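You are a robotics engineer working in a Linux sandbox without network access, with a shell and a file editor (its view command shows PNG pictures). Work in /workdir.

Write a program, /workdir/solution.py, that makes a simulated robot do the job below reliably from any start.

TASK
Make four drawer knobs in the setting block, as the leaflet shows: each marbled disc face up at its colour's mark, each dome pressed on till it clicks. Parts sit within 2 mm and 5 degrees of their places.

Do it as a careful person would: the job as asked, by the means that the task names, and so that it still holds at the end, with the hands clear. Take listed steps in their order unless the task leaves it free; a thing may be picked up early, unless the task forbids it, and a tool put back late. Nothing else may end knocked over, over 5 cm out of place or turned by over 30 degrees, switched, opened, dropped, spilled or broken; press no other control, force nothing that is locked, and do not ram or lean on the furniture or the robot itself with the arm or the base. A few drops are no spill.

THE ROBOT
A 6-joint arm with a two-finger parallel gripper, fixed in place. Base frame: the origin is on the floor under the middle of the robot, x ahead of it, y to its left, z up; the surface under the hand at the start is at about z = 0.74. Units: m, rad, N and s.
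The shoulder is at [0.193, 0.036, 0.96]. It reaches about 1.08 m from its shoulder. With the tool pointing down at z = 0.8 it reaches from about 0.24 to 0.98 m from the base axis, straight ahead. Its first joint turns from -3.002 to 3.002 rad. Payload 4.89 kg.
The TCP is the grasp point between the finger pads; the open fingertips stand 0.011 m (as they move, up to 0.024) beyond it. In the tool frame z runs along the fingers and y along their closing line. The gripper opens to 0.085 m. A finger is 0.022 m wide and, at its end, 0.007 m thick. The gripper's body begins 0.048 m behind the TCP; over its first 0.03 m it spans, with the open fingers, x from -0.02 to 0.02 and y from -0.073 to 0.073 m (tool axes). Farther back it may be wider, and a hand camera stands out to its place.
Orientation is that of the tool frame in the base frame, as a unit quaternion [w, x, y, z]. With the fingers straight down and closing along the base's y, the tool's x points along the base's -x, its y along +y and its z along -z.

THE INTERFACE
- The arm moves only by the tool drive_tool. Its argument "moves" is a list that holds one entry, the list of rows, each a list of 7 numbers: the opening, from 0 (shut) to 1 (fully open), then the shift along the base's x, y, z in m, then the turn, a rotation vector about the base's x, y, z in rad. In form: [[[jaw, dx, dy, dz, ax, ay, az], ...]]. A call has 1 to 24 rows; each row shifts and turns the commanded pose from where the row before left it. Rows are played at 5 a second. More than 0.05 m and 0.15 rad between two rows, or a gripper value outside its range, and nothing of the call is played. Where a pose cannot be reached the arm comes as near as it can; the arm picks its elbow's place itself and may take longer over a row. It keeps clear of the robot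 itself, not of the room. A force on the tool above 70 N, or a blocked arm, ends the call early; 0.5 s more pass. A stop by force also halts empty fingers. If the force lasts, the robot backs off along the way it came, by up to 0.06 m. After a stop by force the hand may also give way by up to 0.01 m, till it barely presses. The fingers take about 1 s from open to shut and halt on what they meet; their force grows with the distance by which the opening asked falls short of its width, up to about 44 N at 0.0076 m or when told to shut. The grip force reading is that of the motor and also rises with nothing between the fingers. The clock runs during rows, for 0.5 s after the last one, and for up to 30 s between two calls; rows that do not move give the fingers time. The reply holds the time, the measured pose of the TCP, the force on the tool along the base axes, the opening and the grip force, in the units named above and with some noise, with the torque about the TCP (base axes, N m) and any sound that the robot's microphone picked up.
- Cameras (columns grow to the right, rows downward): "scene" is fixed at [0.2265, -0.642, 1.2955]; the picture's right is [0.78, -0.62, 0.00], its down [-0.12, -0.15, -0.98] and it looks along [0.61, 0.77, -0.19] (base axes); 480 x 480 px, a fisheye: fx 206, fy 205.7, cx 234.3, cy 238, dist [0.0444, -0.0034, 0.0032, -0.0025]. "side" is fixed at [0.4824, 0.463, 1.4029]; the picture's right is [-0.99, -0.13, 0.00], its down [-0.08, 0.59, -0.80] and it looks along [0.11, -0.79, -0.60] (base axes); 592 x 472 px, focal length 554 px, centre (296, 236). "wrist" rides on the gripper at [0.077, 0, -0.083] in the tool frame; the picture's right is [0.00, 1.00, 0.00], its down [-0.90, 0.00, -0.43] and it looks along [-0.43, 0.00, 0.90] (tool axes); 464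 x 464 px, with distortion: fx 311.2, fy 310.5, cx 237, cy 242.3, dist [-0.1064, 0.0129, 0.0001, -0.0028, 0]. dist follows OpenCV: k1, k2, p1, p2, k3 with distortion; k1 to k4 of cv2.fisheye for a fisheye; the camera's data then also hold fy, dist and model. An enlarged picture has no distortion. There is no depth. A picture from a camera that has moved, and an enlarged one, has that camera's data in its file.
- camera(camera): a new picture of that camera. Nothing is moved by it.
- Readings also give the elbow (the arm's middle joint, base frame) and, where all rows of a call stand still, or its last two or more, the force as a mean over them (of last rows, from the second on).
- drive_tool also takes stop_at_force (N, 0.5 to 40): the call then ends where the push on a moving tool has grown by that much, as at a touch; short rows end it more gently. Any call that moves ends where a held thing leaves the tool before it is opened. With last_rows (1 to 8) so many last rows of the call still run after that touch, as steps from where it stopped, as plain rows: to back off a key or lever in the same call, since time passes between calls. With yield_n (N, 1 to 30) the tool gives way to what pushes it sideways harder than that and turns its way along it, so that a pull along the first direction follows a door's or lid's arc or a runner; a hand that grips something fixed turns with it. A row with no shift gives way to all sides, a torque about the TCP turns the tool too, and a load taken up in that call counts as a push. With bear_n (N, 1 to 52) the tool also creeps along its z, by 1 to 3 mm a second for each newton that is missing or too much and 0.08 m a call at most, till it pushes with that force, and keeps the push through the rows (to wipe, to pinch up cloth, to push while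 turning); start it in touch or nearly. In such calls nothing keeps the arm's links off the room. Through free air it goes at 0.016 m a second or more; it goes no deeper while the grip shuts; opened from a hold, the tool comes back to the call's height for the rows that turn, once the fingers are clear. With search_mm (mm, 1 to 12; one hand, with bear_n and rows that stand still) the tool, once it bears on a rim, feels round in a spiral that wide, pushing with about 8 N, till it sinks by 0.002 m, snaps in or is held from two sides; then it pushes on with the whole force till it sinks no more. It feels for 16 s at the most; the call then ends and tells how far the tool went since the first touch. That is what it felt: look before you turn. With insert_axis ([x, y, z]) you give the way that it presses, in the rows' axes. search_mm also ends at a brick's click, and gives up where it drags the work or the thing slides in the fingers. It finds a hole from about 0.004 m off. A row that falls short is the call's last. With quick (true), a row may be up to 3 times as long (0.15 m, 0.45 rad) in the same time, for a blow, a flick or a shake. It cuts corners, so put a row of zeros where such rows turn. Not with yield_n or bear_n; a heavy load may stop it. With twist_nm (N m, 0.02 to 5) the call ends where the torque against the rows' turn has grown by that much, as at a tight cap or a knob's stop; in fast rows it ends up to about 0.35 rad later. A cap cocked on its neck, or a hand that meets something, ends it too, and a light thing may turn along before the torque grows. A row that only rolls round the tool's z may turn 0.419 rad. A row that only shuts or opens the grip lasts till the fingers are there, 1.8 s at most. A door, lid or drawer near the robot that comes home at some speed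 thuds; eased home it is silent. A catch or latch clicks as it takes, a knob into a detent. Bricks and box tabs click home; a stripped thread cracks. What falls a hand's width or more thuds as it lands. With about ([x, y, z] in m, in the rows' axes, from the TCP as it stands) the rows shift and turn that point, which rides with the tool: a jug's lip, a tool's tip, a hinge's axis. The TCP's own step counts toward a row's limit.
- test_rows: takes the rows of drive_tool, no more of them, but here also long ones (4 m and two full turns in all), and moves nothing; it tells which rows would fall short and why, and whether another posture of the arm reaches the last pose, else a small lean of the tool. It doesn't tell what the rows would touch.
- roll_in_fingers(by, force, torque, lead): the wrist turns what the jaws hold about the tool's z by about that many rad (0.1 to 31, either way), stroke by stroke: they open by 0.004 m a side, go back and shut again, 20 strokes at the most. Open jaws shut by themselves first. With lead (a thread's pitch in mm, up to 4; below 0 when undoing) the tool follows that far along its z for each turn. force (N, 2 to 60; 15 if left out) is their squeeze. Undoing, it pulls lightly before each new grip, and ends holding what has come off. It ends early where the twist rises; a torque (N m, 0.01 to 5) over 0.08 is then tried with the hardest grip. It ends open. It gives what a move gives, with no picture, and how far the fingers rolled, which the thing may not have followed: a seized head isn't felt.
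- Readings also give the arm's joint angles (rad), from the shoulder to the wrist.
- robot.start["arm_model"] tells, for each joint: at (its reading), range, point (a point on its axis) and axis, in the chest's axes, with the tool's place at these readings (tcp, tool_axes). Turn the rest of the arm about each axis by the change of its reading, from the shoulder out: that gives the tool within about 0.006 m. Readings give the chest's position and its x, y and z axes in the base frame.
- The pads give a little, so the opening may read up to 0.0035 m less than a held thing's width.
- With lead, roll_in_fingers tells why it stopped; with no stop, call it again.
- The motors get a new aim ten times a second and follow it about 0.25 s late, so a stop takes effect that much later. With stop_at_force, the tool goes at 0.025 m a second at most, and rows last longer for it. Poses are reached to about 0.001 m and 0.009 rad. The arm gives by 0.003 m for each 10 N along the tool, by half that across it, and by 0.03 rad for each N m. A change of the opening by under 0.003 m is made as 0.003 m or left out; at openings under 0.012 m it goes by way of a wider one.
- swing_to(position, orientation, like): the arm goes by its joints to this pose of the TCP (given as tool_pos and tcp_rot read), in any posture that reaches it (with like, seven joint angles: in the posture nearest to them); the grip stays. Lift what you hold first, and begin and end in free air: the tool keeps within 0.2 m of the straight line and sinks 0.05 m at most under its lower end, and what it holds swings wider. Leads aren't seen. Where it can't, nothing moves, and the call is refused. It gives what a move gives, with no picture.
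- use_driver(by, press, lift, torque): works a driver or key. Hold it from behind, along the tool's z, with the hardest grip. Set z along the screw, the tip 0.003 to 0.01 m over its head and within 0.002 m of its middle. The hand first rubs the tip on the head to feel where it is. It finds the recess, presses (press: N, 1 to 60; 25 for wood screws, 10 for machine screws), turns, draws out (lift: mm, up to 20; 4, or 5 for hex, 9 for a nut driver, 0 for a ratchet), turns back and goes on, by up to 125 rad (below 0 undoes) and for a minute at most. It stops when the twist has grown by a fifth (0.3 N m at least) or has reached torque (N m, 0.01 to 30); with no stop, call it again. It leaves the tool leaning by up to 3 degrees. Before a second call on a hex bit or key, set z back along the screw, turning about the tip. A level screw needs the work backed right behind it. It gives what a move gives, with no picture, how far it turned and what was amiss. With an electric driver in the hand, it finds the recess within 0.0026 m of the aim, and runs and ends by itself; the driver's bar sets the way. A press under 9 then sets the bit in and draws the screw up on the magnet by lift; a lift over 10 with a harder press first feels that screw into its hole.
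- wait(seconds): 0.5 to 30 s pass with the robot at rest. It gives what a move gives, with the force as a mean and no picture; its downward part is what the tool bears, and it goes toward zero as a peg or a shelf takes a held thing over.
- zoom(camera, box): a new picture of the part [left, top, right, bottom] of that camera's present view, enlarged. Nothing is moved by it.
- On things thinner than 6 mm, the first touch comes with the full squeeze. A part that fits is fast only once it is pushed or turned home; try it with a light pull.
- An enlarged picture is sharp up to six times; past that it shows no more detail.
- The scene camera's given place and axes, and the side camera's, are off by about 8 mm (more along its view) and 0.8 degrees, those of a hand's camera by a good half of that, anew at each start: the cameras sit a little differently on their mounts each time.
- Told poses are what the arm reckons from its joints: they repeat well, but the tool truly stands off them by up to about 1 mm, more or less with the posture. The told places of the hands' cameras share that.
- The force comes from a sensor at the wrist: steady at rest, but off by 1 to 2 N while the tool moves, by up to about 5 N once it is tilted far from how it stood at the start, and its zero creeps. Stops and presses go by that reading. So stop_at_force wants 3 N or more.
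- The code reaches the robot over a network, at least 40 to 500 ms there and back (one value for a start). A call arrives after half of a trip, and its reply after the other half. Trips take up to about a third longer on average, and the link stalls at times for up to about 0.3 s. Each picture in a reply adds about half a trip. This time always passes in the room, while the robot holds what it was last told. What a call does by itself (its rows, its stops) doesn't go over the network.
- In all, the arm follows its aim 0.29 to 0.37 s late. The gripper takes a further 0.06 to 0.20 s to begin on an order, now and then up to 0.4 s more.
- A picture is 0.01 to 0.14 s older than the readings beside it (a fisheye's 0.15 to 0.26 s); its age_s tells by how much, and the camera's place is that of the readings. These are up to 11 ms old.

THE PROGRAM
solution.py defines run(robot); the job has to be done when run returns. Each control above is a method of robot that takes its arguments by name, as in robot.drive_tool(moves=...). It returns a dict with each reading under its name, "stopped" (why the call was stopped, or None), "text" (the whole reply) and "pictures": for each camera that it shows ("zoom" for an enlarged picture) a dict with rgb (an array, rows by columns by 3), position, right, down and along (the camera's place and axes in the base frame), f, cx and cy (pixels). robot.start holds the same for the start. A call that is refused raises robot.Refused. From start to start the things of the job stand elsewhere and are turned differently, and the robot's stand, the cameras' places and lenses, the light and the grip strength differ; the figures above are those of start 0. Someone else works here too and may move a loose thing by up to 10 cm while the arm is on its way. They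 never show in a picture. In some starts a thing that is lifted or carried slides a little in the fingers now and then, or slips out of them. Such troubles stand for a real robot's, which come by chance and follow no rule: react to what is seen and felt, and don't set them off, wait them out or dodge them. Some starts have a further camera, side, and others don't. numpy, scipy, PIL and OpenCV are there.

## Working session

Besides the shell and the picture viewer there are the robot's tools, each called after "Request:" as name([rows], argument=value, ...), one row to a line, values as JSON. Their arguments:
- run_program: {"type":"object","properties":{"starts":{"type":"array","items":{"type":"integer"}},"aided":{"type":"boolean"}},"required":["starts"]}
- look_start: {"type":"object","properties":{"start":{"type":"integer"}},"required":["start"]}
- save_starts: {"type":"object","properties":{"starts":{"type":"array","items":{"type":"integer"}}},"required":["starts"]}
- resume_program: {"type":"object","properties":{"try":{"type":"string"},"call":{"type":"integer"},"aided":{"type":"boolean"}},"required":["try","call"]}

Start 0 reads:
time: 0.0
tool_pos: [0.3077, -0.4073, 0.9927]
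tcp_rot: [0.0, -0.001, 1.0, 0.0]
contact_force: [0.0, 0.0, 0.0]
moment: [0.0, 0.0, 0.0]
finger_gap: 0.0851
gripper_force: 0.2
joint angles: [-1.309, -0.01, 0.0, 1.974, 1.963, 1.571, -1.311]
elbow: [0.066, 0.0061, 1.3848]
chest position: [-0.0, 0.0, 0.96]
chest axes: [[1.0, 0.0004, 0.0], [-0.0004, 1.0, 0.0], [0.0, 0.0, 1.0]]
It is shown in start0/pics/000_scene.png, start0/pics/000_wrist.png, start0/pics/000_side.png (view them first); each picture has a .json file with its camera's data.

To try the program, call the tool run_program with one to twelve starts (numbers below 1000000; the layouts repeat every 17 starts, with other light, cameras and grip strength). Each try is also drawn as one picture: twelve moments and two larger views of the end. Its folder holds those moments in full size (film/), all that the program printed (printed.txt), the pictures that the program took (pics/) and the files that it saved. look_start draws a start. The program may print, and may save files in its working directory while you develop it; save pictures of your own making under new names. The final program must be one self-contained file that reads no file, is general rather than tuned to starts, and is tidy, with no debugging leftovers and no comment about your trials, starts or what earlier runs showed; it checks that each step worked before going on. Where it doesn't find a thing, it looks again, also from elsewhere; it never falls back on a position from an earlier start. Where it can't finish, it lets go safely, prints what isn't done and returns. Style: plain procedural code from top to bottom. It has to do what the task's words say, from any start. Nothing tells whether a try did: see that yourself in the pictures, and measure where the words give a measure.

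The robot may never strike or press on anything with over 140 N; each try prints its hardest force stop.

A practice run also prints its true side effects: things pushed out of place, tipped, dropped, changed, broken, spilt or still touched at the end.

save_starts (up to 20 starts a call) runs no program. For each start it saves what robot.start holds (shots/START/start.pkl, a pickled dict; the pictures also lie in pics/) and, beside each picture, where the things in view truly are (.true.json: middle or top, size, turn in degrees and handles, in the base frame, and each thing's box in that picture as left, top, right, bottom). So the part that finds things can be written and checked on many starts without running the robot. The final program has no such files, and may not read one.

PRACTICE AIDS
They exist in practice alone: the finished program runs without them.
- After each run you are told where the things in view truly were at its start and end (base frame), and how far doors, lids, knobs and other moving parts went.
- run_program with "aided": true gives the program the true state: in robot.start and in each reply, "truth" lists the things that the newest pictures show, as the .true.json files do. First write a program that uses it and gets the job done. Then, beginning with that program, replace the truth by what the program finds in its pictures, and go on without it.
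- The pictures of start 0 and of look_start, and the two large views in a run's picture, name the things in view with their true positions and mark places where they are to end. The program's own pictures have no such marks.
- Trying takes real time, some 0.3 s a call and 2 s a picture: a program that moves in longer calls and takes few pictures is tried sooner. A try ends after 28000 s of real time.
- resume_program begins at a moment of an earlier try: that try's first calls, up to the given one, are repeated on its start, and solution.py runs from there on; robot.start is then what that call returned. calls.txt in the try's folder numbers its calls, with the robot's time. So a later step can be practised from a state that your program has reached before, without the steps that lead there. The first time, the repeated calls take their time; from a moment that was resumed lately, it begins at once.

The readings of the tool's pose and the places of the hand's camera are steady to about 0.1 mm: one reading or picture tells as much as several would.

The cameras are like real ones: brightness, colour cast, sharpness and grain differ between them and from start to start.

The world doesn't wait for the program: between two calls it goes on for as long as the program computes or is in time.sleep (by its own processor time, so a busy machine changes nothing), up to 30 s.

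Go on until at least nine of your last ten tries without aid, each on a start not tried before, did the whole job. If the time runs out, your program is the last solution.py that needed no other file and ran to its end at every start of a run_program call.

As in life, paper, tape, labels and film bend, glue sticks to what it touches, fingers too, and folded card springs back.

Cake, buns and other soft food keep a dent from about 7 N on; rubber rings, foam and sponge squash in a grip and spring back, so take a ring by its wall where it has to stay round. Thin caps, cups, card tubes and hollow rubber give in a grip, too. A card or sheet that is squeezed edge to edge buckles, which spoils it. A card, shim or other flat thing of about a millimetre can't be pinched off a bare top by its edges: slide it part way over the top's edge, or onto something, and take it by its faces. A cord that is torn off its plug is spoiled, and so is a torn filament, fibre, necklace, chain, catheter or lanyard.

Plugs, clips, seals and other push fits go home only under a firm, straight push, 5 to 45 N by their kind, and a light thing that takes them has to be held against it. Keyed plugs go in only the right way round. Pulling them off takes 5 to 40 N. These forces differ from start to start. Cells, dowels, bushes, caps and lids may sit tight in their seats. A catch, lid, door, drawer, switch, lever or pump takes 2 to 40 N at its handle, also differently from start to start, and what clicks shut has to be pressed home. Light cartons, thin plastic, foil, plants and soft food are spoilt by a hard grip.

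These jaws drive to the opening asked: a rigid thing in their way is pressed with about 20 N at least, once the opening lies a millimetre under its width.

```bash
cd /workdir; ls -laR . | head -50; for f in start0/pics/*.json; do echo $f; cat $f; echo; done; nproc; free -g
```

```text
.:
total 16
drwxr-xr-x  4 agent agent 4096 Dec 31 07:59 .
drwxr-xr-x 22 root  root  4096 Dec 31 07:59 ..
drwxr-xr-x  2 agent agent 4096 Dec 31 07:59 pics
drwxr-xr-x  3 agent agent 4096 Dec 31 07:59 start0

./pics:
total 8
drwxr-xr-x 2 agent agent 4096 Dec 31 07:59 .
drwxr-xr-x 4 agent agent 4096 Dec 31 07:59 ..

./start0:
total 12
drwxr-xr-x 3 agent agent 4096 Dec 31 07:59 .
drwxr-xr-x 4 agent agent 4096 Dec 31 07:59 ..
drwxr-xr-x 2 agent agent 4096 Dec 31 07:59 pics

./start0/pics:
total 984
drwxr-xr-x 2 agent agent   4096 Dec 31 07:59 .
drwxr-xr-x 3 agent agent   4096 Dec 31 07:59 ..
-rw-r--r-- 1 agent agent    275 Jan  1  1970 000_scene.json
-rw-r--r-- 1 agent agent 281758 Jan  1  1970 000_scene.png
-rw-r--r-- 1 agent agent    198 Jan  1  1970 000_side.json
-rw-r--r-- 1 agent agent 413820 Jan  1  1970 000_side.png
-rw-r--r-- 1 agent agent    274 Jan  1  1970 000_wrist.json
-rw-r--r-- 1 agent agent 285526 Jan  1  1970 000_wrist.png
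start0/pics/000_scene.json
{"position": [0.2265, -0.642, 1.2955], "right": [0.7815, -0.6239, 0.0], "down": [-0.1193, -0.1494, -0.9815], "along": [0.6124, 0.7671, -0.1912], "f": 206.0, "cx": 234.3, "cy": 238.0, "fy": 205.7, "dist": [0.0444, -0.0034, 0.0032, -0.0025], "model": "fisheye", "age_s": 0.211}
start0/pics/000_side.json
{"position": [0.4824, 0.463, 1.4029], "right": [-0.9909, -0.1343, 0.0], "down": [-0.0804, 0.5931, -0.8011], "along": [0.1076, -0.7938, -0.5985], "f": 554.5, "cx": 296.0, "cy": 236.0, "age_s": 0.131}
start0/pics/000_wrist.json
{"position": [0.231, -0.4072, 1.0756], "right": [-0.002, 1.0, -0.002], "down": [0.9025, 0.0026, 0.4306], "along": [0.4306, -0.0009, -0.9025], "f": 311.2, "cx": 237.0, "cy": 242.3, "fy": 310.5, "dist": [-0.1064, 0.0129, 0.0001, -0.0028, 0], "model": "radial", "age_s": 0.121}
2
               total        used        free      shared  buff/cache   available
Mem:               3           0           3           0           0           3
Swap:              0           0           0
```

View /workdir/start0/pics/000_scene.png

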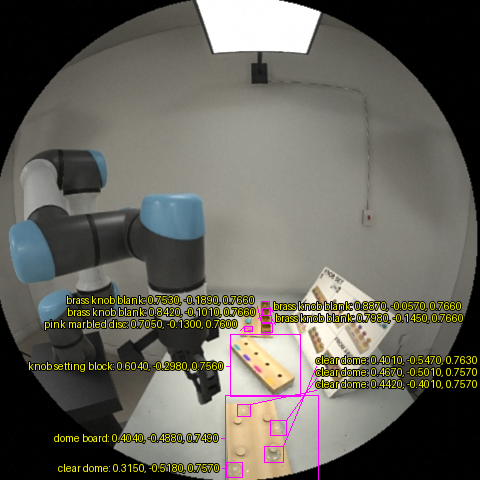

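View /workdir/start0/pics/000_wrist.png

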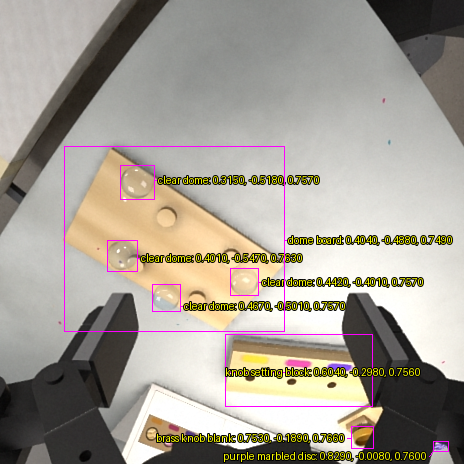

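View /workdir/start0/pics/000_side.png

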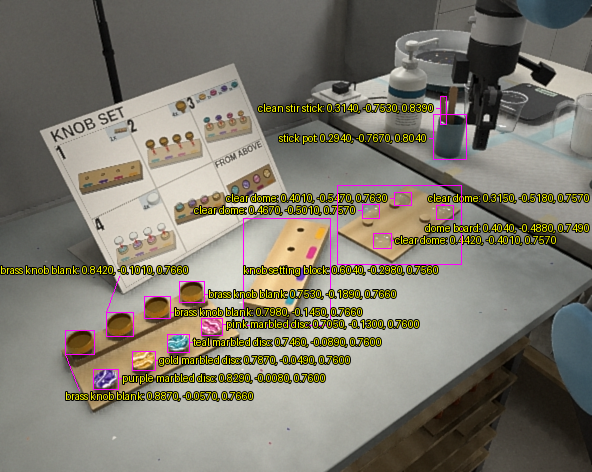

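Request:
save_starts(starts=[0,1,2,3,4,5,6,7,8,9,10,11,12,13,14,15,16])

```text
shots/0: start.pkl, pics/000_scene.true.json, pics/000_wrist.true.json, pics/000_side.true.json
shots/1: start.pkl, pics/000_scene.true.json, pics/000_wrist.true.json, pics/000_side.true.json
shots/2: start.pkl, pics/000_scene.true.json, pics/000_wrist.true.json, pics/000_side.true.json
shots/3: start.pkl, pics/000_scene.true.json, pics/000_wrist.true.json, pics/000_side.true.json
shots/4: start.pkl, pics/000_scene.true.json, pics/000_wrist.true.json, pics/000_side.true.json
shots/5: start.pkl, pics/000_scene.true.json, pics/000_wrist.true.json, pics/000_side.true.json
shots/6: start.pkl, pics/000_scene.true.json, pics/000_wrist.true.json, pics/000_side.true.json
shots/7: start.pkl, pics/000_scene.true.json, pics/000_wrist.true.json, pics/000_side.true.json
shots/8: start.pkl, pics/000_scene.true.json, pics/000_wrist.true.json, pics/000_side.true.json
shots/9: start.pkl, pics/000_scene.true.json, pics/000_wrist.true.json, pics/000_side.true.json
shots/10: start.pkl, pics/000_scene.true.json, pics/000_wrist.true.json, pics/000_side.true.json
shots/11: start.pkl, pics/000_scene.true.json, pics/000_wrist.true.json, pics/000_side.true.json
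shots/12: start.pkl, pics/000_scene.true.json, pics/000_wrist.true.json, pics/000_side.true.json
shots/13: start.pkl, pics/000_scene.true.json, pics/000_wrist.true.json, pics/000_side.true.json
shots/14: start.pkl, pics/000_scene.true.json, pics/000_wrist.true.json, pics/000_side.true.json
shots/15: start.pkl, pics/000_scene.true.json, pics/000_wrist.true.json, pics/000_side.true.json
shots/16: start.pkl, pics/000_scene.true.json, pics/000_wrist.true.json, pics/000_side.true.json
```

```bash
cd /workdir; ls shots/0 shots/0/pics; for f in shots/0/pics/*.true.json; do echo $f; cat $f; echo; done; python3 -c "
import pickle
d=pickle.load(open('shots/0/start.pkl','rb'))
for k,v in d.items():
    if k=='pictures':
        for c,p in v.items(): print(c,{a:(b if a!='rgb' else b.shape) for a,b in p.items()})
    else: print(k,repr(v))
"
```

```text
shots/0:
pics
start.pkl

shots/0/pics:
000_scene.json
000_scene.png
000_scene.true.json
000_side.json
000_side.png
000_side.true.json
000_wrist.json
000_wrist.png
000_wrist.true.json
shots/0/pics/000_scene.true.json
{"time_s": 0.0, "things": [{"name": "knob setting block", "centre": [0.604, -0.298, 0.756], "size": [0.25, 0.084, 0.032], "yaw": -99.0, "tilt": 0, "foot_top_z": [0.74, 0.772], "box": [230, 334, 300, 396]}, {"name": "brass knob blank", "centre": [0.887, -0.057, 0.766], "size": [0.039, 0.039, 0.034], "yaw": -135.0, "tilt": 0, "foot_top_z": [0.749, 0.782], "box": [261, 301, 269, 308]}, {"name": "teal marbled disc", "centre": [0.746, -0.089, 0.76], "size": [0.033, 0.033, 0.004], "yaw": -135.0, "tilt": 0, "foot_top_z": [0.758, 0.762]}, {"name": "brass knob blank", "centre": [0.842, -0.101, 0.766], "size": [0.039, 0.039, 0.034], "yaw": -135.0, "tilt": 0, "foot_top_z": [0.749, 0.782], "box": [262, 308, 270, 315]}, {"name": "purple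 marbled disc", "centre": [0.829, -0.008, 0.76], "size": [0.033, 0.033, 0.004], "yaw": -85.0, "tilt": 0, "foot_top_z": [0.758, 0.762]}, {"name": "brass knob blank", "centre": [0.798, -0.145, 0.766], "size": [0.039, 0.039, 0.034], "yaw": -135.0, "tilt": 0, "foot_top_z": [0.749, 0.782], "box": [261, 315, 271, 322]}, {"name": "pink marbled disc", "centre": [0.705, -0.13, 0.76], "size": [0.033, 0.033, 0.004], "yaw": -35.0, "tilt": 0, "foot_top_z": [0.758, 0.762], "box": [244, 326, 252, 331]}, {"name": "brass knob blank", "centre": [0.753, -0.189, 0.766], "size": [0.039, 0.039, 0.034], "yaw": -135.0, "tilt": 0, "foot_top_z": [0.749, 0.782], "box": [261, 323, 272, 332]}, {"name": "gold marbled disc", "centre": [0.787, -0.049, 0.76], "size": [0.033, 0.033, 0.004], "yaw": 15.0, "tilt": 0, "foot_top_z": [0.758, 0.762]}, {"name": "clear dome", "centre": [0.442, -0.401, 0.757], "size": [0.034, 0.034, 0.017], "yaw": 78.0, "tilt": 0, "foot_top_z": [0.749, 0.766], "box": [237, 404, 250, 416]}, {"name": "clear dome", "centre": [0.315, -0.518, 0.757], "size": [0.034, 0.034, 0.017], "yaw": 114.0, "tilt": 0, "foot_top_z": [0.749, 0.766], "box": [226, 462, 242, 477]}, {"name": "clear dome", "centre": [0.467, -0.501, 0.757], "size": [0.034, 0.034, 0.017], "yaw": -88.0, "tilt": 0, "foot_top_z": [0.749, 0.766], "box": [270, 420, 286, 435]}, {"name": "clear dome", "centre": [0.401, -0.547, 0.763], "size": [0.034, 0.034, 0.017], "yaw": 24.0, "tilt": 24, "foot_top_z": [0.747, 0.779], "box": [264, 446, 283, 462]}, {"name": "dome board", "centre": [0.404, -0.488, 0.749], "size": [0.24, 0.136, 0.018], "yaw": -126.0, "tilt": 0, "foot_top_z": [0.74, 0.758], "box": [225, 395, 318, 483]}, {"name": "clean stir stick", "centre": [0.314, -0.753, 0.839], "size": [0.018, 0.002, 0.15], "yaw": 126.0, "tilt":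 13, "foot_top_z": [0.766, 0.913]}, {"name": "stick pot", "centre": [0.294, -0.767, 0.804], "size": [0.064, 0.064, 0.085], "yaw": -45.0, "tilt": 0, "foot_top_z": [0.762, 0.847]}]}
shots/0/pics/000_side.true.json
{"time_s": 0.0, "things": [{"name": "knob setting block", "centre": [0.604, -0.298, 0.756], "size": [0.25, 0.084, 0.032], "yaw": -99.0, "tilt": 0, "foot_top_z": [0.74, 0.772], "box": [243, 218, 330, 325]}, {"name": "brass knob blank", "centre": [0.887, -0.057, 0.766], "size": [0.039, 0.039, 0.034], "yaw": -135.0, "tilt": 0, "foot_top_z": [0.749, 0.782], "box": [65, 330, 94, 354]}, {"name": "teal marbled disc", "centre": [0.746, -0.089, 0.76], "size": [0.033, 0.033, 0.004], "yaw": -135.0, "tilt": 0, "foot_top_z": [0.758, 0.762], "box": [167, 334, 189, 352]}, {"name": "brass knob blank", "centre": [0.842, -0.101, 0.766], "size": [0.039, 0.039, 0.034], "yaw": -135.0, "tilt": 0, "foot_top_z": [0.749, 0.782], "box": [106, 312, 133, 336]}, {"name": "purple marbled disc", "centre": [0.829, -0.008, 0.76], "size": [0.033, 0.033, 0.004], "yaw": -85.0, "tilt": 0, "foot_top_z": [0.758, 0.762], "box": [93, 369, 118, 389]}, {"name": "brass knob blank", "centre": [0.798, -0.145, 0.766], "size": [0.039, 0.039, 0.034], "yaw": -135.0, "tilt": 0, "foot_top_z": [0.749, 0.782], "box": [144, 296, 170, 318]}, {"name": "pink marbled disc", "centre": [0.705, -0.13, 0.76], "size": [0.033, 0.033, 0.004], "yaw": -35.0, "tilt": 0, "foot_top_z": [0.758, 0.762], "box": [201, 318, 222, 335]}, {"name": "brass knob blank", "centre": [0.753, -0.189, 0.766], "size": [0.039, 0.039, 0.034], "yaw": -135.0, "tilt": 0, "foot_top_z": [0.749, 0.782], "box": [179, 281, 204, 302]}, {"name": "gold marbled disc", "centre": [0.787, -0.049, 0.76], "size": [0.033, 0.033, 0.004], "yaw": 15.0, "tilt": 0, "foot_top_z":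 [0.758, 0.762], "box": [132, 351, 155, 370]}, {"name": "clear dome", "centre": [0.442, -0.401, 0.757], "size": [0.034, 0.034, 0.017], "yaw": 78.0, "tilt": 0, "foot_top_z": [0.749, 0.766], "box": [373, 233, 391, 248]}, {"name": "clear dome", "centre": [0.315, -0.518, 0.757], "size": [0.034, 0.034, 0.017], "yaw": 114.0, "tilt": 0, "foot_top_z": [0.749, 0.766], "box": [436, 205, 453, 219]}, {"name": "clear dome", "centre": [0.467, -0.501, 0.757], "size": [0.034, 0.034, 0.017], "yaw": -88.0, "tilt": 0, "foot_top_z": [0.749, 0.766], "box": [362, 204, 379, 218]}, {"name": "clear dome", "centre": [0.401, -0.547, 0.763], "size": [0.034, 0.034, 0.017], "yaw": 24.0, "tilt": 24, "foot_top_z": [0.747, 0.779], "box": [394, 192, 411, 205]}, {"name": "dome board", "centre": [0.404, -0.488, 0.749], "size": [0.24, 0.136, 0.018], "yaw": -126.0, "tilt": 0, "foot_top_z": [0.74, 0.758], "box": [337, 185, 461, 264]}, {"name": "clean stir stick", "centre": [0.314, -0.753, 0.839], "size": [0.018, 0.002, 0.15], "yaw": 126.0, "tilt": 13, "foot_top_z": [0.766, 0.913], "box": [440, 96, 446, 124]}, {"name": "stick pot", "centre": [0.294, -0.767, 0.804], "size": [0.064, 0.064, 0.085], "yaw": -45.0, "tilt": 0, "foot_top_z": [0.762, 0.847], "box": [433, 114, 466, 159]}]}
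shots/0/pics/000_wrist.true.json
{"time_s": 0.0, "things": [{"name": "knob setting block", "centre": [0.604, -0.298, 0.756], "size": [0.25, 0.084, 0.032], "yaw": -99.0, "tilt": 0, "foot_top_z": [0.74, 0.772], "box": [225, 334, 372, 406]}, {"name": "brass knob blank", "centre": [0.887, -0.057, 0.766], "size": [0.039, 0.039, 0.034], "yaw": -135.0, "tilt": 0, "foot_top_z": [0.749, 0.782]}, {"name": "teal marbled disc", "centre": [0.746, -0.089, 0.76], "size": [0.033, 0.033, 0.004], "yaw": -135.0, "tilt": 0, "foot_top_z": [0.758, 0.762]}, {"name": "brass knob blank", "centre": [0.842, -0.101, 0.766], "size": [0.039, 0.039, 0.034], "yaw": -135.0, "tilt": 0, "foot_top_z": [0.749, 0.782]}, {"name": "purple marbled disc", "centre": [0.829, -0.008, 0.76], "size": [0.033, 0.033, 0.004], "yaw": -85.0, "tilt": 0, "foot_top_z": [0.758, 0.762], "box": [433, 441, 448, 451]}, {"name": "brass knob blank", "centre": [0.798, -0.145, 0.766], "size": [0.039, 0.039, 0.034], "yaw": -135.0, "tilt": 0, "foot_top_z": [0.749, 0.782]}, {"name": "pink marbled disc", "centre": [0.705, -0.13, 0.76], "size": [0.033, 0.033, 0.004], "yaw": -35.0, "tilt": 0, "foot_top_z": [0.758, 0.762]}, {"name": "brass knob blank", "centre": [0.753, -0.189, 0.766], "size": [0.039, 0.039, 0.034], "yaw": -135.0, "tilt": 0, "foot_top_z": [0.749, 0.782], "box": [351, 426, 373, 448]}, {"name": "gold marbled disc", "centre": [0.787, -0.049, 0.76], "size": [0.033, 0.033, 0.004], "yaw": 15.0, "tilt": 0, "foot_top_z": [0.758, 0.762]}, {"name": "clear dome", "centre": [0.442, -0.401, 0.757], "size": [0.034, 0.034, 0.017], "yaw": 78.0, "tilt": 0, "foot_top_z": [0.749, 0.766], "box": [230, 268, 258, 295]}, {"name": "clear dome", "centre": [0.315, -0.518, 0.757], "size": [0.034, 0.034, 0.017], "yaw": 114.0, "tilt": 0, "foot_top_z":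 [0.749, 0.766], "box": [120, 165, 154, 199]}, {"name": "clear dome", "centre": [0.467, -0.501, 0.757], "size": [0.034, 0.034, 0.017], "yaw": -88.0, "tilt": 0, "foot_top_z": [0.749, 0.766], "box": [152, 284, 180, 311]}, {"name": "clear dome", "centre": [0.401, -0.547, 0.763], "size": [0.034, 0.034, 0.017], "yaw": 24.0, "tilt": 24, "foot_top_z": [0.747, 0.779], "box": [107, 240, 137, 271]}, {"name": "dome board", "centre": [0.404, -0.488, 0.749], "size": [0.24, 0.136, 0.018], "yaw": -126.0, "tilt": 0, "foot_top_z": [0.74, 0.758], "box": [64, 146, 284, 331]}, {"name": "clean stir stick", "centre": [0.314, -0.753, 0.839], "size": [0.018, 0.002, 0.15], "yaw": 126.0, "tilt": 13, "foot_top_z": [0.766, 0.913]}, {"name": "stick pot", "centre": [0.294, -0.767, 0.804], "size": [0.064, 0.064, 0.085], "yaw": -45.0, "tilt": 0, "foot_top_z": [0.762, 0.847]}]}
stopped None
text 'time: 0.0\ntool_pos: [0.3077, -0.4073, 0.9927]\ntcp_rot: [0.0, -0.001, 1.0, 0.0]\ncontact_force: [0.0, 0.0, 0.0]\nmoment: [0.0, 0.0, 0.0]\nfinger_gap: 0.0851\ngripper_force: 0.2\njoint angles: [-1.309, -0.01, 0.0, 1.974, 1.963, 1.571, -1.311]\nelbow: [0.066, 0.0061, 1.3848]\nchest position: [-0.0, 0.0, 0.96]\nchest axes: [[1.0, 0.0004, 0.0], [-0.0004, 1.0, 0.0], [0.0, 0.0, 1.0]]'
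time 0.0
tool_pos [0.3077, -0.4073, 0.9927]
tcp_rot [0.0, -0.001, 1.0, 0.0]
contact_force [0.0, 0.0, 0.0]
moment [0.0, 0.0, 0.0]
finger_gap 0.0851
gripper_force 0.2
joint angles [-1.309, -0.01, 0.0, 1.974, 1.963, 1.571, -1.311]
elbow [0.066, 0.0061, 1.3848]
chest position [-0.0, 0.0, 0.96]
chest axes [[1.0, 0.0004, 0.0], [-0.0004, 1.0, 0.0], [0.0, 0.0, 1.0]]
scene {'position': array([ 0.2265, -0.642 ,  1.2955]), 'right': array([ 0.7815, -0.6239,  0.    ]), 'down': array([-0.1193, -0.1494, -0.9815]), 'along': array([ 0.6124,  0.7671, -0.1912]), 'f': 206.0, 'cx': 234.3, 'cy': 238.0, 'fy': 205.7, 'dist': array([ 0.0444, -0.0034,  0.0032, -0.0025]), 'model': 'fisheye', 'age_s': 0.211, 'rgb': (480, 480, 3)}
wrist {'position': array([ 0.231 , -0.4072,  1.0756]), 'right': array([-0.002,  1.   , -0.002]), 'down': array([0.9025, 0.0026, 0.4306]), 'along': array([ 4.306e-01, -9.000e-04, -9.025e-01]), 'f': 311.2, 'cx': 237.0, 'cy': 242.3, 'fy': 310.5, 'dist': array([-1.064e-01,  1.290e-02,  1.000e-04, -2.800e-03,  0.000e+00]), 'model': 'radial', 'age_s': 0.121, 'rgb': (464, 464, 3)}
side {'position': array([0.4824, 0.463 , 1.4029]), 'right': array([-0.9909, -0.1343,  0.    ]), 'down': array([-0.0804,  0.5931, -0.8011]), 'along': array([ 0.1076, -0.7938, -0.5985]), 'f': 554.5, 'cx': 296.0, 'cy': 236.0, 'age_s': 0.131, 'rgb': (472, 592, 3)}
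arm_model {'at': [-1.3097, -0.01082, 0.0, 1.97449, 1.96402, 1.57045, -1.31074], 'range': [[-2.96706, 2.96706], [-1.65806, 1.95477], [0.0, 0.0], [0.03491, 2.86234], [-1.15192, 4.76475], [-2.96706, 2.96706], [-3.05433, 3.05433]], 'point': [[0.06, 0.0, 0.0], [0.1933, 0.0356, 0.0], [0.1933, 0.0356, 0.0], [0.0656, 0.0063, 0.425], [0.159, -0.3436, 0.2749], [0.2817, -0.3108, 0.2749], [0.3076, -0.4074, 0.1749]], 'axis': [[0.0, 0.0, 1.0], [0.9661, 0.2581, 0.0], [0.0, 0.0, 0.0], [0.9661, 0.2581, 0.0], [-0.9661, -0.2581, 0.0], [-0.2581, 0.9661, -0.0003], [0.0003, -0.0002, -1.0]], 'slides': [False, False, False, False, False, False, False], 'tcp': [0.3076, -0.4075, 0.0329], 'tool_axes': [[-1.0, -0.0011, -0.0003], [-0.0011, 1.0, -0.0002], [0.0003, -0.0002, -1.0]]}
```

```bash
cd /workdir; cat > /tmp/a.py <<'E'
import pickle,json,glob,numpy as np
from PIL import Image
for s in range(17):
    d=pickle.load(open(f'shots/{s}/start.pkl','rb'))
    print('=====',s,d['tool_pos'],d['tcp_rot'],d['joint angles'],d['chest position'],list(d['pictures']))
    for c,p in d['pictures'].items(): print('  cam',c,p['position'],p['along'],p['f'],p['cx'],p['cy'],p.get('dist'),p['rgb'].shape)
    th={}
    for f in glob.glob(f'shots/{s}/pics/*.true.json'):
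        for t in json.load(open(f))['things']:
            th[(t['name'],tuple(t['centre']))]=t
    for k in sorted(th):
        t=th[k]; print('   ',t['name'],t['centre'],t['size'],t['yaw'],t['tilt'],t['foot_top_z'],{a:b for a,b in t.items() if a not in('name','centre','size','yaw','tilt','foot_top_z','box')} or '')
E
python3 /tmp/a.py > /tmp/a.txt; head -130 /tmp/a.txt
```

```text
===== 0 [0.3077, -0.4073, 0.9927] [0.0, -0.001, 1.0, 0.0] [-1.309, -0.01, 0.0, 1.974, 1.963, 1.571, -1.311] [-0.0, 0.0, 0.96] ['scene', 'wrist', 'side']
  cam scene [ 0.2265 -0.642   1.2955] [ 0.6124  0.7671 -0.1912] 206.0 234.3 238.0 [ 0.0444 -0.0034  0.0032 -0.0025] (480, 480, 3)
  cam wrist [ 0.231  -0.4072  1.0756] [ 4.306e-01 -9.000e-04 -9.025e-01] 311.2 237.0 242.3 [-1.064e-01  1.290e-02  1.000e-04 -2.800e-03  0.000e+00] (464, 464, 3)
  cam side [0.4824 0.463  1.4029] [ 0.1076 -0.7938 -0.5985] 554.5 296.0 236.0 None (472, 592, 3)
    brass knob blank [0.753, -0.189, 0.766] [0.039, 0.039, 0.034] -135.0 0 [0.749, 0.782] 
    brass knob blank [0.798, -0.145, 0.766] [0.039, 0.039, 0.034] -135.0 0 [0.749, 0.782] 
    brass knob blank [0.842, -0.101, 0.766] [0.039, 0.039, 0.034] -135.0 0 [0.749, 0.782] 
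    brass knob blank [0.887, -0.057, 0.766] [0.039, 0.039, 0.034] -135.0 0 [0.749, 0.782] 
    clean stir stick [0.314, -0.753, 0.839] [0.018, 0.002, 0.15] 126.0 13 [0.766, 0.913] 
    clear dome [0.315, -0.518, 0.757] [0.034, 0.034, 0.017] 114.0 0 [0.749, 0.766] 
    clear dome [0.401, -0.547, 0.763] [0.034, 0.034, 0.017] 24.0 24 [0.747, 0.779] 
    clear dome [0.442, -0.401, 0.757] [0.034, 0.034, 0.017] 78.0 0 [0.749, 0.766] 
    clear dome [0.467, -0.501, 0.757] [0.034, 0.034, 0.017] -88.0 0 [0.749, 0.766] 
    dome board [0.404, -0.488, 0.749] [0.24, 0.136, 0.018] -126.0 0 [0.74, 0.758] 
    gold marbled disc [0.787, -0.049, 0.76] [0.033, 0.033, 0.004] 15.0 0 [0.758, 0.762] 
    knob setting block [0.604, -0.298, 0.756] [0.25, 0.084, 0.032] -99.0 0 [0.74, 0.772] 
    pink marbled disc [0.705, -0.13, 0.76] [0.033, 0.033, 0.004] -35.0 0 [0.758, 0.762] 
    purple marbled disc [0.829, -0.008, 0.76] [0.033, 0.033, 0.004] -85.0 0 [0.758, 0.762] 
    stick pot [0.294, -0.767, 0.804] [0.064, 0.064, 0.085] -45.0 0 [0.762, 0.847] 
    teal marbled disc [0.746, -0.089, 0.76] [0.033, 0.033, 0.004] -135.0 0 [0.758, 0.762] 
===== 1 [0.3418, -0.5428, 1.0668] [0.0, -0.001, 1.0, 0.0] [-1.312, 0.262, 0.0, 1.468, 1.73, 1.571, -1.314] [0.0, -0.0, 0.9599] ['scene', 'wrist', 'side']
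  cam scene [ 0.0601 -0.6479  1.2952] [ 0.9655  0.2006 -0.1662] 206.0 234.3 238.0 [ 0.0444 -0.0034  0.0032 -0.0025] (480, 480, 3)
  cam wrist [ 0.2647 -0.543   1.1497] [ 0.429  -0.001  -0.9033] 311.2 237.0 242.3 [-1.064e-01  1.290e-02  1.000e-04 -2.800e-03  0.000e+00] (464, 464, 3)
  cam side [ 1.0393 -0.5939  1.5741] [-0.537   0.361  -0.7624] 539.9 296.0 236.0 None (472, 592, 3)
    brass knob blank [0.751, -0.184, 0.766] [0.039, 0.039, 0.034] -135.0 0 [0.749, 0.782] 
    brass knob blank [0.795, -0.139, 0.766] [0.039, 0.039, 0.034] -135.0 0 [0.749, 0.782] 
    brass knob blank [0.872, -0.128, 0.754] [0.039, 0.039, 0.034] 114.0 59 [0.726, 0.782] 
    brass knob blank [0.884, -0.051, 0.766] [0.039, 0.039, 0.034] -135.0 0 [0.749, 0.782] 
    clean stir stick [0.271, -0.757, 0.839] [0.018, 0.002, 0.15] -114.0 13 [0.766, 0.913] 
    clean stir stick [0.314, -0.753, 0.839] [0.018, 0.002, 0.15] 126.0 13 [0.766, 0.913] 
    clear dome [0.282, -0.54, 0.757] [0.034, 0.034, 0.017] 165.0 0 [0.749, 0.766] 
    clear dome [0.386, -0.59, 0.755] [0.034, 0.034, 0.017] -177.0 31 [0.736, 0.775] 
    clear dome [0.4, -0.427, 0.766] [0.034, 0.034, 0.017] -138.0 0 [0.758, 0.775] 
    clear dome [0.466, -0.578, 0.748] [0.034, 0.034, 0.017] 144.0 180 [0.74, 0.757] 
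    dome board [0.381, -0.495, 0.749] [0.24, 0.136, 0.018] -138.0 0 [0.74, 0.758] 
    gold marbled disc [0.784, -0.043, 0.76] [0.033, 0.033, 0.004] 15.0 0 [0.758, 0.762] 
    knob setting block [0.594, -0.304, 0.756] [0.25, 0.084, 0.032] 27.0 0 [0.74, 0.772] 
    pink marbled disc [0.702, -0.125, 0.76] [0.033, 0.033, 0.004] -35.0 0 [0.758, 0.762] 
    purple marbled disc [0.825, -0.002, 0.76] [0.033, 0.033, 0.004] -85.0 0 [0.758, 0.762] 
    teal marbled disc [0.743, -0.084, 0.76] [0.033, 0.033, 0.004] -135.0 0 [0.758, 0.762] 
===== 2 [0.5599, -0.022, 1.0719] [-0.001, 0.0, 1.0, 0.0] [-0.314, -0.007, 0.0, 1.761, 1.752, 1.571, -0.314] [-0.0001, 0.0001, 0.96] ['scene', 'wrist', 'side']
  cam scene [ 0.3991 -0.4951  1.4483] [-0.093   0.467  -0.8793] 206.0 234.3 238.0 [ 0.0444 -0.0034  0.0032 -0.0025] (480, 480, 3)
  cam wrist [ 0.4832 -0.0216  1.155 ] [ 0.4307  0.0016 -0.9025] 311.2 237.0 242.3 [-1.064e-01  1.290e-02  1.000e-04 -2.800e-03  0.000e+00] (464, 464, 3)
  cam side [-0.237  -0.5739  1.8296] [ 0.5979  0.248  -0.7622] 648.4 296.0 236.0 None (472, 592, 3)
    blanks board [0.791, -0.091, 0.75] [0.24, 0.136, 0.021] -135.0 0 [0.74, 0.761] 
    brass knob blank [0.751, -0.184, 0.766] [0.039, 0.039, 0.034] -135.0 0 [0.749, 0.782] 
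    brass knob blank [0.795, -0.14, 0.766] [0.039, 0.039, 0.034] -135.0 0 [0.749, 0.782] 
    brass knob blank [0.84, -0.095, 0.766] [0.039, 0.039, 0.034] -135.0 0 [0.749, 0.782] 
    brass knob blank [0.884, -0.051, 0.766] [0.039, 0.039, 0.034] -135.0 0 [0.749, 0.782] 
    clear dome [0.307, -0.576, 0.757] [0.034, 0.034, 0.017] -142.0 0 [0.749, 0.766] 
    clear dome [0.363, -0.477, 0.757] [0.034, 0.034, 0.017] -79.0 0 [0.749, 0.766] 
    clear dome [0.412, -0.412, 0.757] [0.034, 0.034, 0.017] 128.0 0 [0.749, 0.766] 
    clear dome [0.488, -0.559, 0.748] [0.034, 0.034, 0.017] -152.0 180 [0.74, 0.757] 
    gold marbled disc [0.784, -0.043, 0.76] [0.033, 0.033, 0.004] 15.0 0 [0.758, 0.762] 
    knob setting block [0.52, -0.346, 0.756] [0.25, 0.084, 0.032] -43.0 0 [0.74, 0.772] 
    pink marbled disc [0.702, -0.125, 0.76] [0.033, 0.033, 0.004] -35.0 0 [0.758, 0.762] 
    purple marbled disc [0.825, -0.002, 0.76] [0.033, 0.033, 0.004] -85.0 0 [0.758, 0.762] 
    teal marbled disc [0.743, -0.084, 0.76] [0.033, 0.033, 0.004] -135.0 0 [0.758, 0.762] 
===== 3 [0.4585, -0.3864, 1.0753] [-0.001, 0.0, 1.0, 0.001] [-1.014, 0.124, 0.0, 1.611, 1.733, 1.571, -1.012] [-0.0, 0.0, 0.96] ['scene', 'wrist', 'side']
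  cam scene [ 0.2252 -0.506   1.4502] [ 0.5    -0.5711 -0.6511] 206.0 234.3 238.0 [ 0.0444 -0.0034  0.0032 -0.0025] (480, 480, 3)
  cam wrist [ 0.3818 -0.3863  1.1584] [ 0.4282  0.0017 -0.9037] 311.2 237.0 242.3 [-1.064e-01  1.290e-02  1.000e-04 -2.800e-03  0.000e+00] (464, 464, 3)
  cam side [-0.3582 -0.3556  1.4195] [ 0.7289 -0.2001 -0.6547] 504.5 296.0 236.0 None (472, 592, 3)
    blanks board [0.585, -0.571, 0.75] [0.24, 0.136, 0.021] 178.0 0 [0.74, 0.761] 
    brass knob blank [0.491, -0.607, 0.766] [0.039, 0.039, 0.034] 178.0 0 [0.749, 0.782] 
    brass knob blank [0.553, -0.608, 0.766] [0.039, 0.039, 0.034] 178.0 0 [0.749, 0.782] 
    brass knob blank [0.616, -0.61, 0.766] [0.039, 0.039, 0.034] 178.0 0 [0.749, 0.782] 
    brass knob blank [0.678, -0.612, 0.766] [0.039, 0.039, 0.034] 178.0 0 [0.749, 0.782] 
    clear dome [-0.019, -0.525, 0.763] [0.034, 0.034, 0.017] 172.0 25 [0.747, 0.78] 
    clear dome [0.011, -0.624, 0.763] [0.034, 0.034, 0.017] 94.0 22 [0.746, 0.779] 
    clear dome [0.088, -0.537, 0.766] [0.034, 0.034, 0.017] 177.0 0 [0.758, 0.775] 
    clear dome [0.136, -0.636, 0.757] [0.034, 0.034, 0.017] 171.0 0 [0.749, 0.766] 
    gold marbled disc [0.615, -0.534, 0.76] [0.033, 0.033, 0.004] -32.0 0 [0.758, 0.762] 
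    knob setting block [0.39, -0.56, 0.756] [0.25, 0.084, 0.032] -83.0 0 [0.74, 0.772] 
    pink marbled disc [0.5, -0.531, 0.76] [0.033, 0.033, 0.004] -82.0 0 [0.758, 0.762] 
    purple marbled disc [0.673, -0.536, 0.76] [0.033, 0.033, 0.004] -132.0 0 [0.758, 0.762] 
    teal marbled disc [0.558, -0.532, 0.76] [0.033, 0.033, 0.004] 178.0 0 [0.758, 0.762] 
===== 4 [0.4521, -0.3134, 1.0928] [0.001, -0.001, 1.0, 0.0] [-0.946, -0.012, 0.0, 1.712, 1.7, 1.569, -0.946] [-0.0001, 0.0, 0.96] ['scene', 'wrist', 'side']
  cam scene [0.2267 0.6471 1.45  ] [ 0.635  -0.2795 -0.7202] 206.0 234.3 238.0 [ 0.0444 -0.0034  0.0032 -0.0025] (480, 480, 3)
  cam wrist [ 0.3749 -0.3136  1.1756] [ 4.312e-01  6.000e-04 -9.023e-01] 311.2 237.0 242.3 [-1.064e-01  1.290e-02  1.000e-04 -2.800e-03  0.000e+00] (464, 464, 3)
  cam side [0.501  0.3302 1.577 ] [ 0.0263 -0.622  -0.7825] 514.9 296.0 236.0 None (472, 592, 3)
    brass knob blank [0.751, -0.184, 0.766] [0.039, 0.039, 0.034] -135.0 0 [0.749, 0.782] 
    brass knob blank [0.795, -0.139, 0.766] [0.039, 0.039, 0.034] -135.0 0 [0.749, 0.782] 
    brass knob blank [0.84, -0.095, 0.766] [0.039, 0.039, 0.034] -135.0 0 [0.749, 0.782] 
    brass knob blank [0.884, -0.051, 0.766] [0.039, 0.039, 0.034] -135.0 0 [0.749, 0.782] 
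    clear dome [0.317, -0.397, 0.748] [0.034, 0.034, 0.017] -95.0 180 [0.74, 0.757] 
    clear dome [0.341, -0.526, 0.757] [0.034, 0.034, 0.017] -147.0 0 [0.749, 0.766] 
    clear dome [0.36, -0.588, 0.757] [0.034, 0.034, 0.017] -84.0 0 [0.749, 0.766] 
    clear dome [0.458, -0.517, 0.757] [0.034, 0.034, 0.017] 123.0 0 [0.749, 0.766] 
    dome board [0.389, -0.498, 0.749] [0.24, 0.136, 0.018] -138.0 0 [0.74, 0.758] 
    gold marbled disc [0.784, -0.043, 0.76] [0.033, 0.033, 0.004] 15.0 0 [0.758, 0.762] 
    knob setting block [0.62, -0.307, 0.756] [0.25, 0.084, 0.032] -160.0 0 [0.74, 0.772] 
    pink marbled disc [0.702, -0.125, 0.76] [0.033, 0.033, 0.004] -35.0 0 [0.758, 0.762] 
    purple marbled disc [0.825, -0.002, 0.76] [0.033, 0.033, 0.004] -85.0 0 [0.758, 0.762] 
    teal marbled disc [0.743, -0.084, 0.76] [0.033, 0.033, 0.004] -135.0 0 [0.758, 0.762] 
===== 5 [0.2552, -0.4677, 1.0056] [-0.001, -0.001, 1.0, 0.0] [-1.442, 0.051, 0.0, 1.876, 1.927, 1.573, -1.443] [-0.0, -0.0001, 0.9601] ['scene', 'wrist', 'side']
  cam scene [ 0.4025 -0.5034  1.2879] [ 0.2449 -0.3204 -0.9151] 206.0 234.3 238.0 [ 0.0444 -0.0034  0.0032 -0.0025] (480, 480, 3)
  cam wrist [ 0.1787 -0.4678  1.0884] [ 4.276e-01  9.000e-04 -9.040e-01] 311.2 237.0 242.3 [-1.064e-01  1.290e-02  1.000e-04 -2.800e-03  0.000e+00] (464, 464, 3)
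  cam side [ 0.64   -0.966   1.4213] [-0.1521  0.742  -0.6529] 590.2 296.0 236.0 None (472, 592, 3)
    brass knob blank [0.74, -0.248, 0.757] [0.039, 0.039, 0.034] -67.0 0 [0.74, 0.773] 
    brass knob blank [0.76, -0.172, 0.766] [0.039, 0.039, 0.034] -135.0 0 [0.749, 0.782] 
    brass knob blank [0.804, -0.127, 0.766] [0.039, 0.039, 0.034] -135.0 0 [0.749, 0.782] 
    brass knob blank [0.848, -0.083, 0.766] [0.039, 0.039, 0.034] -135.0 0 [0.749, 0.782] 
    clean stir stick [0.236, -0.792, 0.839] [0.018, 0.002, 0.15] -114.0 13 [0.766, 0.913] 
    clean stir stick [0.278, -0.788, 0.839] [0.018, 0.002, 0.15] 126.0 13 [0.766, 0.913] 
    clear dome [0.275, -0.544, 0.763] [0.034, 0.034, 0.017] 151.0 21 [0.748, 0.777] 
    clear dome [0.334, -0.396, 0.757] [0.034, 0.034, 0.017] -134.0 0 [0.749, 0.766] 
    clear dome [0.398, -0.465, 0.762] [0.034, 0.034, 0.017] -156.0 18 [0.747, 0.777] 
    clear dome [0.447, -0.565, 0.748] [0.034, 0.034, 0.017] 39.0 180 [0.74, 0.757] 
    dome board [0.333, -0.52, 0.749] [0.24, 0.136, 0.018] -123.0 0 [0.74, 0.758] 
    gold marbled disc [0.748, -0.075, 0.76] [0.033, 0.033, 0.004] 15.0 0 [0.758, 0.762] 
    knob setting block [0.547, -0.32, 0.756] [0.25, 0.084, 0.032] -146.0 0 [0.74, 0.772] 
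    pink marbled disc [0.667, -0.157, 0.76] [0.033, 0.033, 0.004] -35.0 0 [0.758, 0.762] 
    purple marbled disc [0.789, -0.034, 0.76] [0.033, 0.033, 0.004] -85.0 0 [0.758, 0.762] 
    teal marbled disc [0.707, -0.116, 0.76] [0.033, 0.033, 0.004] -135.0 0 [0.758, 0.762] 
===== 6 [0.3353, 0.3831, 1.0299] [0.0, 0.0, 1.0, 0.0] [0.66, -0.054, 0.0, 1.915, 1.861, 1.571, 0.66] [-0.0, -0.0002, 0.9601] ['scene', 'wrist', 'side']
  cam scene [0.4071 0.4944 1.2922] [ 0.6832 -0.5337 -0.4984] 206.0 234.3 238.0 [ 0.0444 -0.0034  0.0032 -0.0025] (480, 480, 3)
  cam wrist [0.2587 0.3829 1.113 ] [ 0.43    0.0012 -0.9028] 311.2 237.0 242.3 [-1.064e-01  1.290e-02  1.000e-04 -2.800e-03  0.000e+00] (464, 464, 3)
  cam side [0.272  0.6135 1.638 ] [ 0.4152 -0.4007 -0.8167] 648.4 296.0 236.0 None (472, 592, 3)
    brass knob blank [0.712, 0.524, 0.766] [0.039, 0.039, 0.034] -88.0 0 [0.749, 0.782] 
    brass knob blank [0.715, 0.462, 0.766] [0.039, 0.039, 0.034] -88.0 0 [0.749, 0.782] 
    brass knob blank [0.717, 0.399, 0.766] [0.039, 0.039, 0.034] -88.0 0 [0.749, 0.782] 
    brass knob blank [0.72, 0.336, 0.766] [0.039, 0.039, 0.034] -88.0 0 [0.749, 0.782] 
    clear dome [0.617, -0.083, 0.762] [0.034, 0.034, 0.017] 165.0 19 [0.747, 0.777] 
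    clear dome [0.633, -0.165, 0.763] [0.034, 0.034, 0.017] 160.0 23 [0.749, 0.778] 
    clear dome [0.739, -0.082, 0.756] [0.034, 0.034, 0.017] 53.0 33 [0.736, 0.776] 
    clear dome [0.795, -0.177, 0.748] [0.034, 0.034, 0.017] -35.0 180 [0.74, 0.757] 
    gold marbled disc [0.639, 0.456, 0.76] [0.033, 0.033, 0.004] 62.0 0 [0.758, 0.762] 
    knob setting block [0.655, 0.131, 0.756] [0.25, 0.084, 0.032] -7.0 0 [0.74, 0.772] 
    pink marbled disc [0.643, 0.34, 0.76] [0.033, 0.033, 0.004] 12.0 0 [0.758, 0.762] 
    purple marbled disc [0.636, 0.514, 0.76] [0.033, 0.033, 0.004] -38.0 0 [0.758, 0.762] Traceback (most recent call last):
  File "/tmp/a.py", line 12, in <module>
    t=th[k]; print('   ',t['name'],t['centre'],t['size'],t['yaw'],t['tilt'],t['foot_top_z'],{a:b for a,b in t.items() if a not in('name','centre','size','yaw','tilt','foot_top_z','box')} or '')
                                               ~^^^^^^^^
KeyError: 'size'
```

```bash
cd /workdir; mkdir -p my; cat > /tmp/b.py <<'E'
import pickle,numpy as np,cv2
for cam in ['side','wrist','scene']:
    ims=[]
    for s in range(17):
        d=pickle.load(open(f'shots/{s}/start.pkl','rb'))
        im=d['pictures'][cam]['rgb'][:,:,::-1].copy() if cam in d['pictures'] else np.zeros((10,10,3),np.uint8)
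        im=cv2.resize(im,(440,350) if cam=='side' else (380,380),interpolation=cv2.INTER_AREA)
        cv2.putText(im,str(s),(5,25),0,0.8,(0,0,255),2)
        ims.append(im)
    while len(ims)<20: ims.append(ims[0]*0)
    n=4 if cam=='side' else 5
    cv2.imwrite(f'my/all_{cam}.png',np.vstack([np.hstack(ims[i:i+n]) for i in range(0,20,n)]))
E
python3 /tmp/b.py
```

```text
(no output)
```

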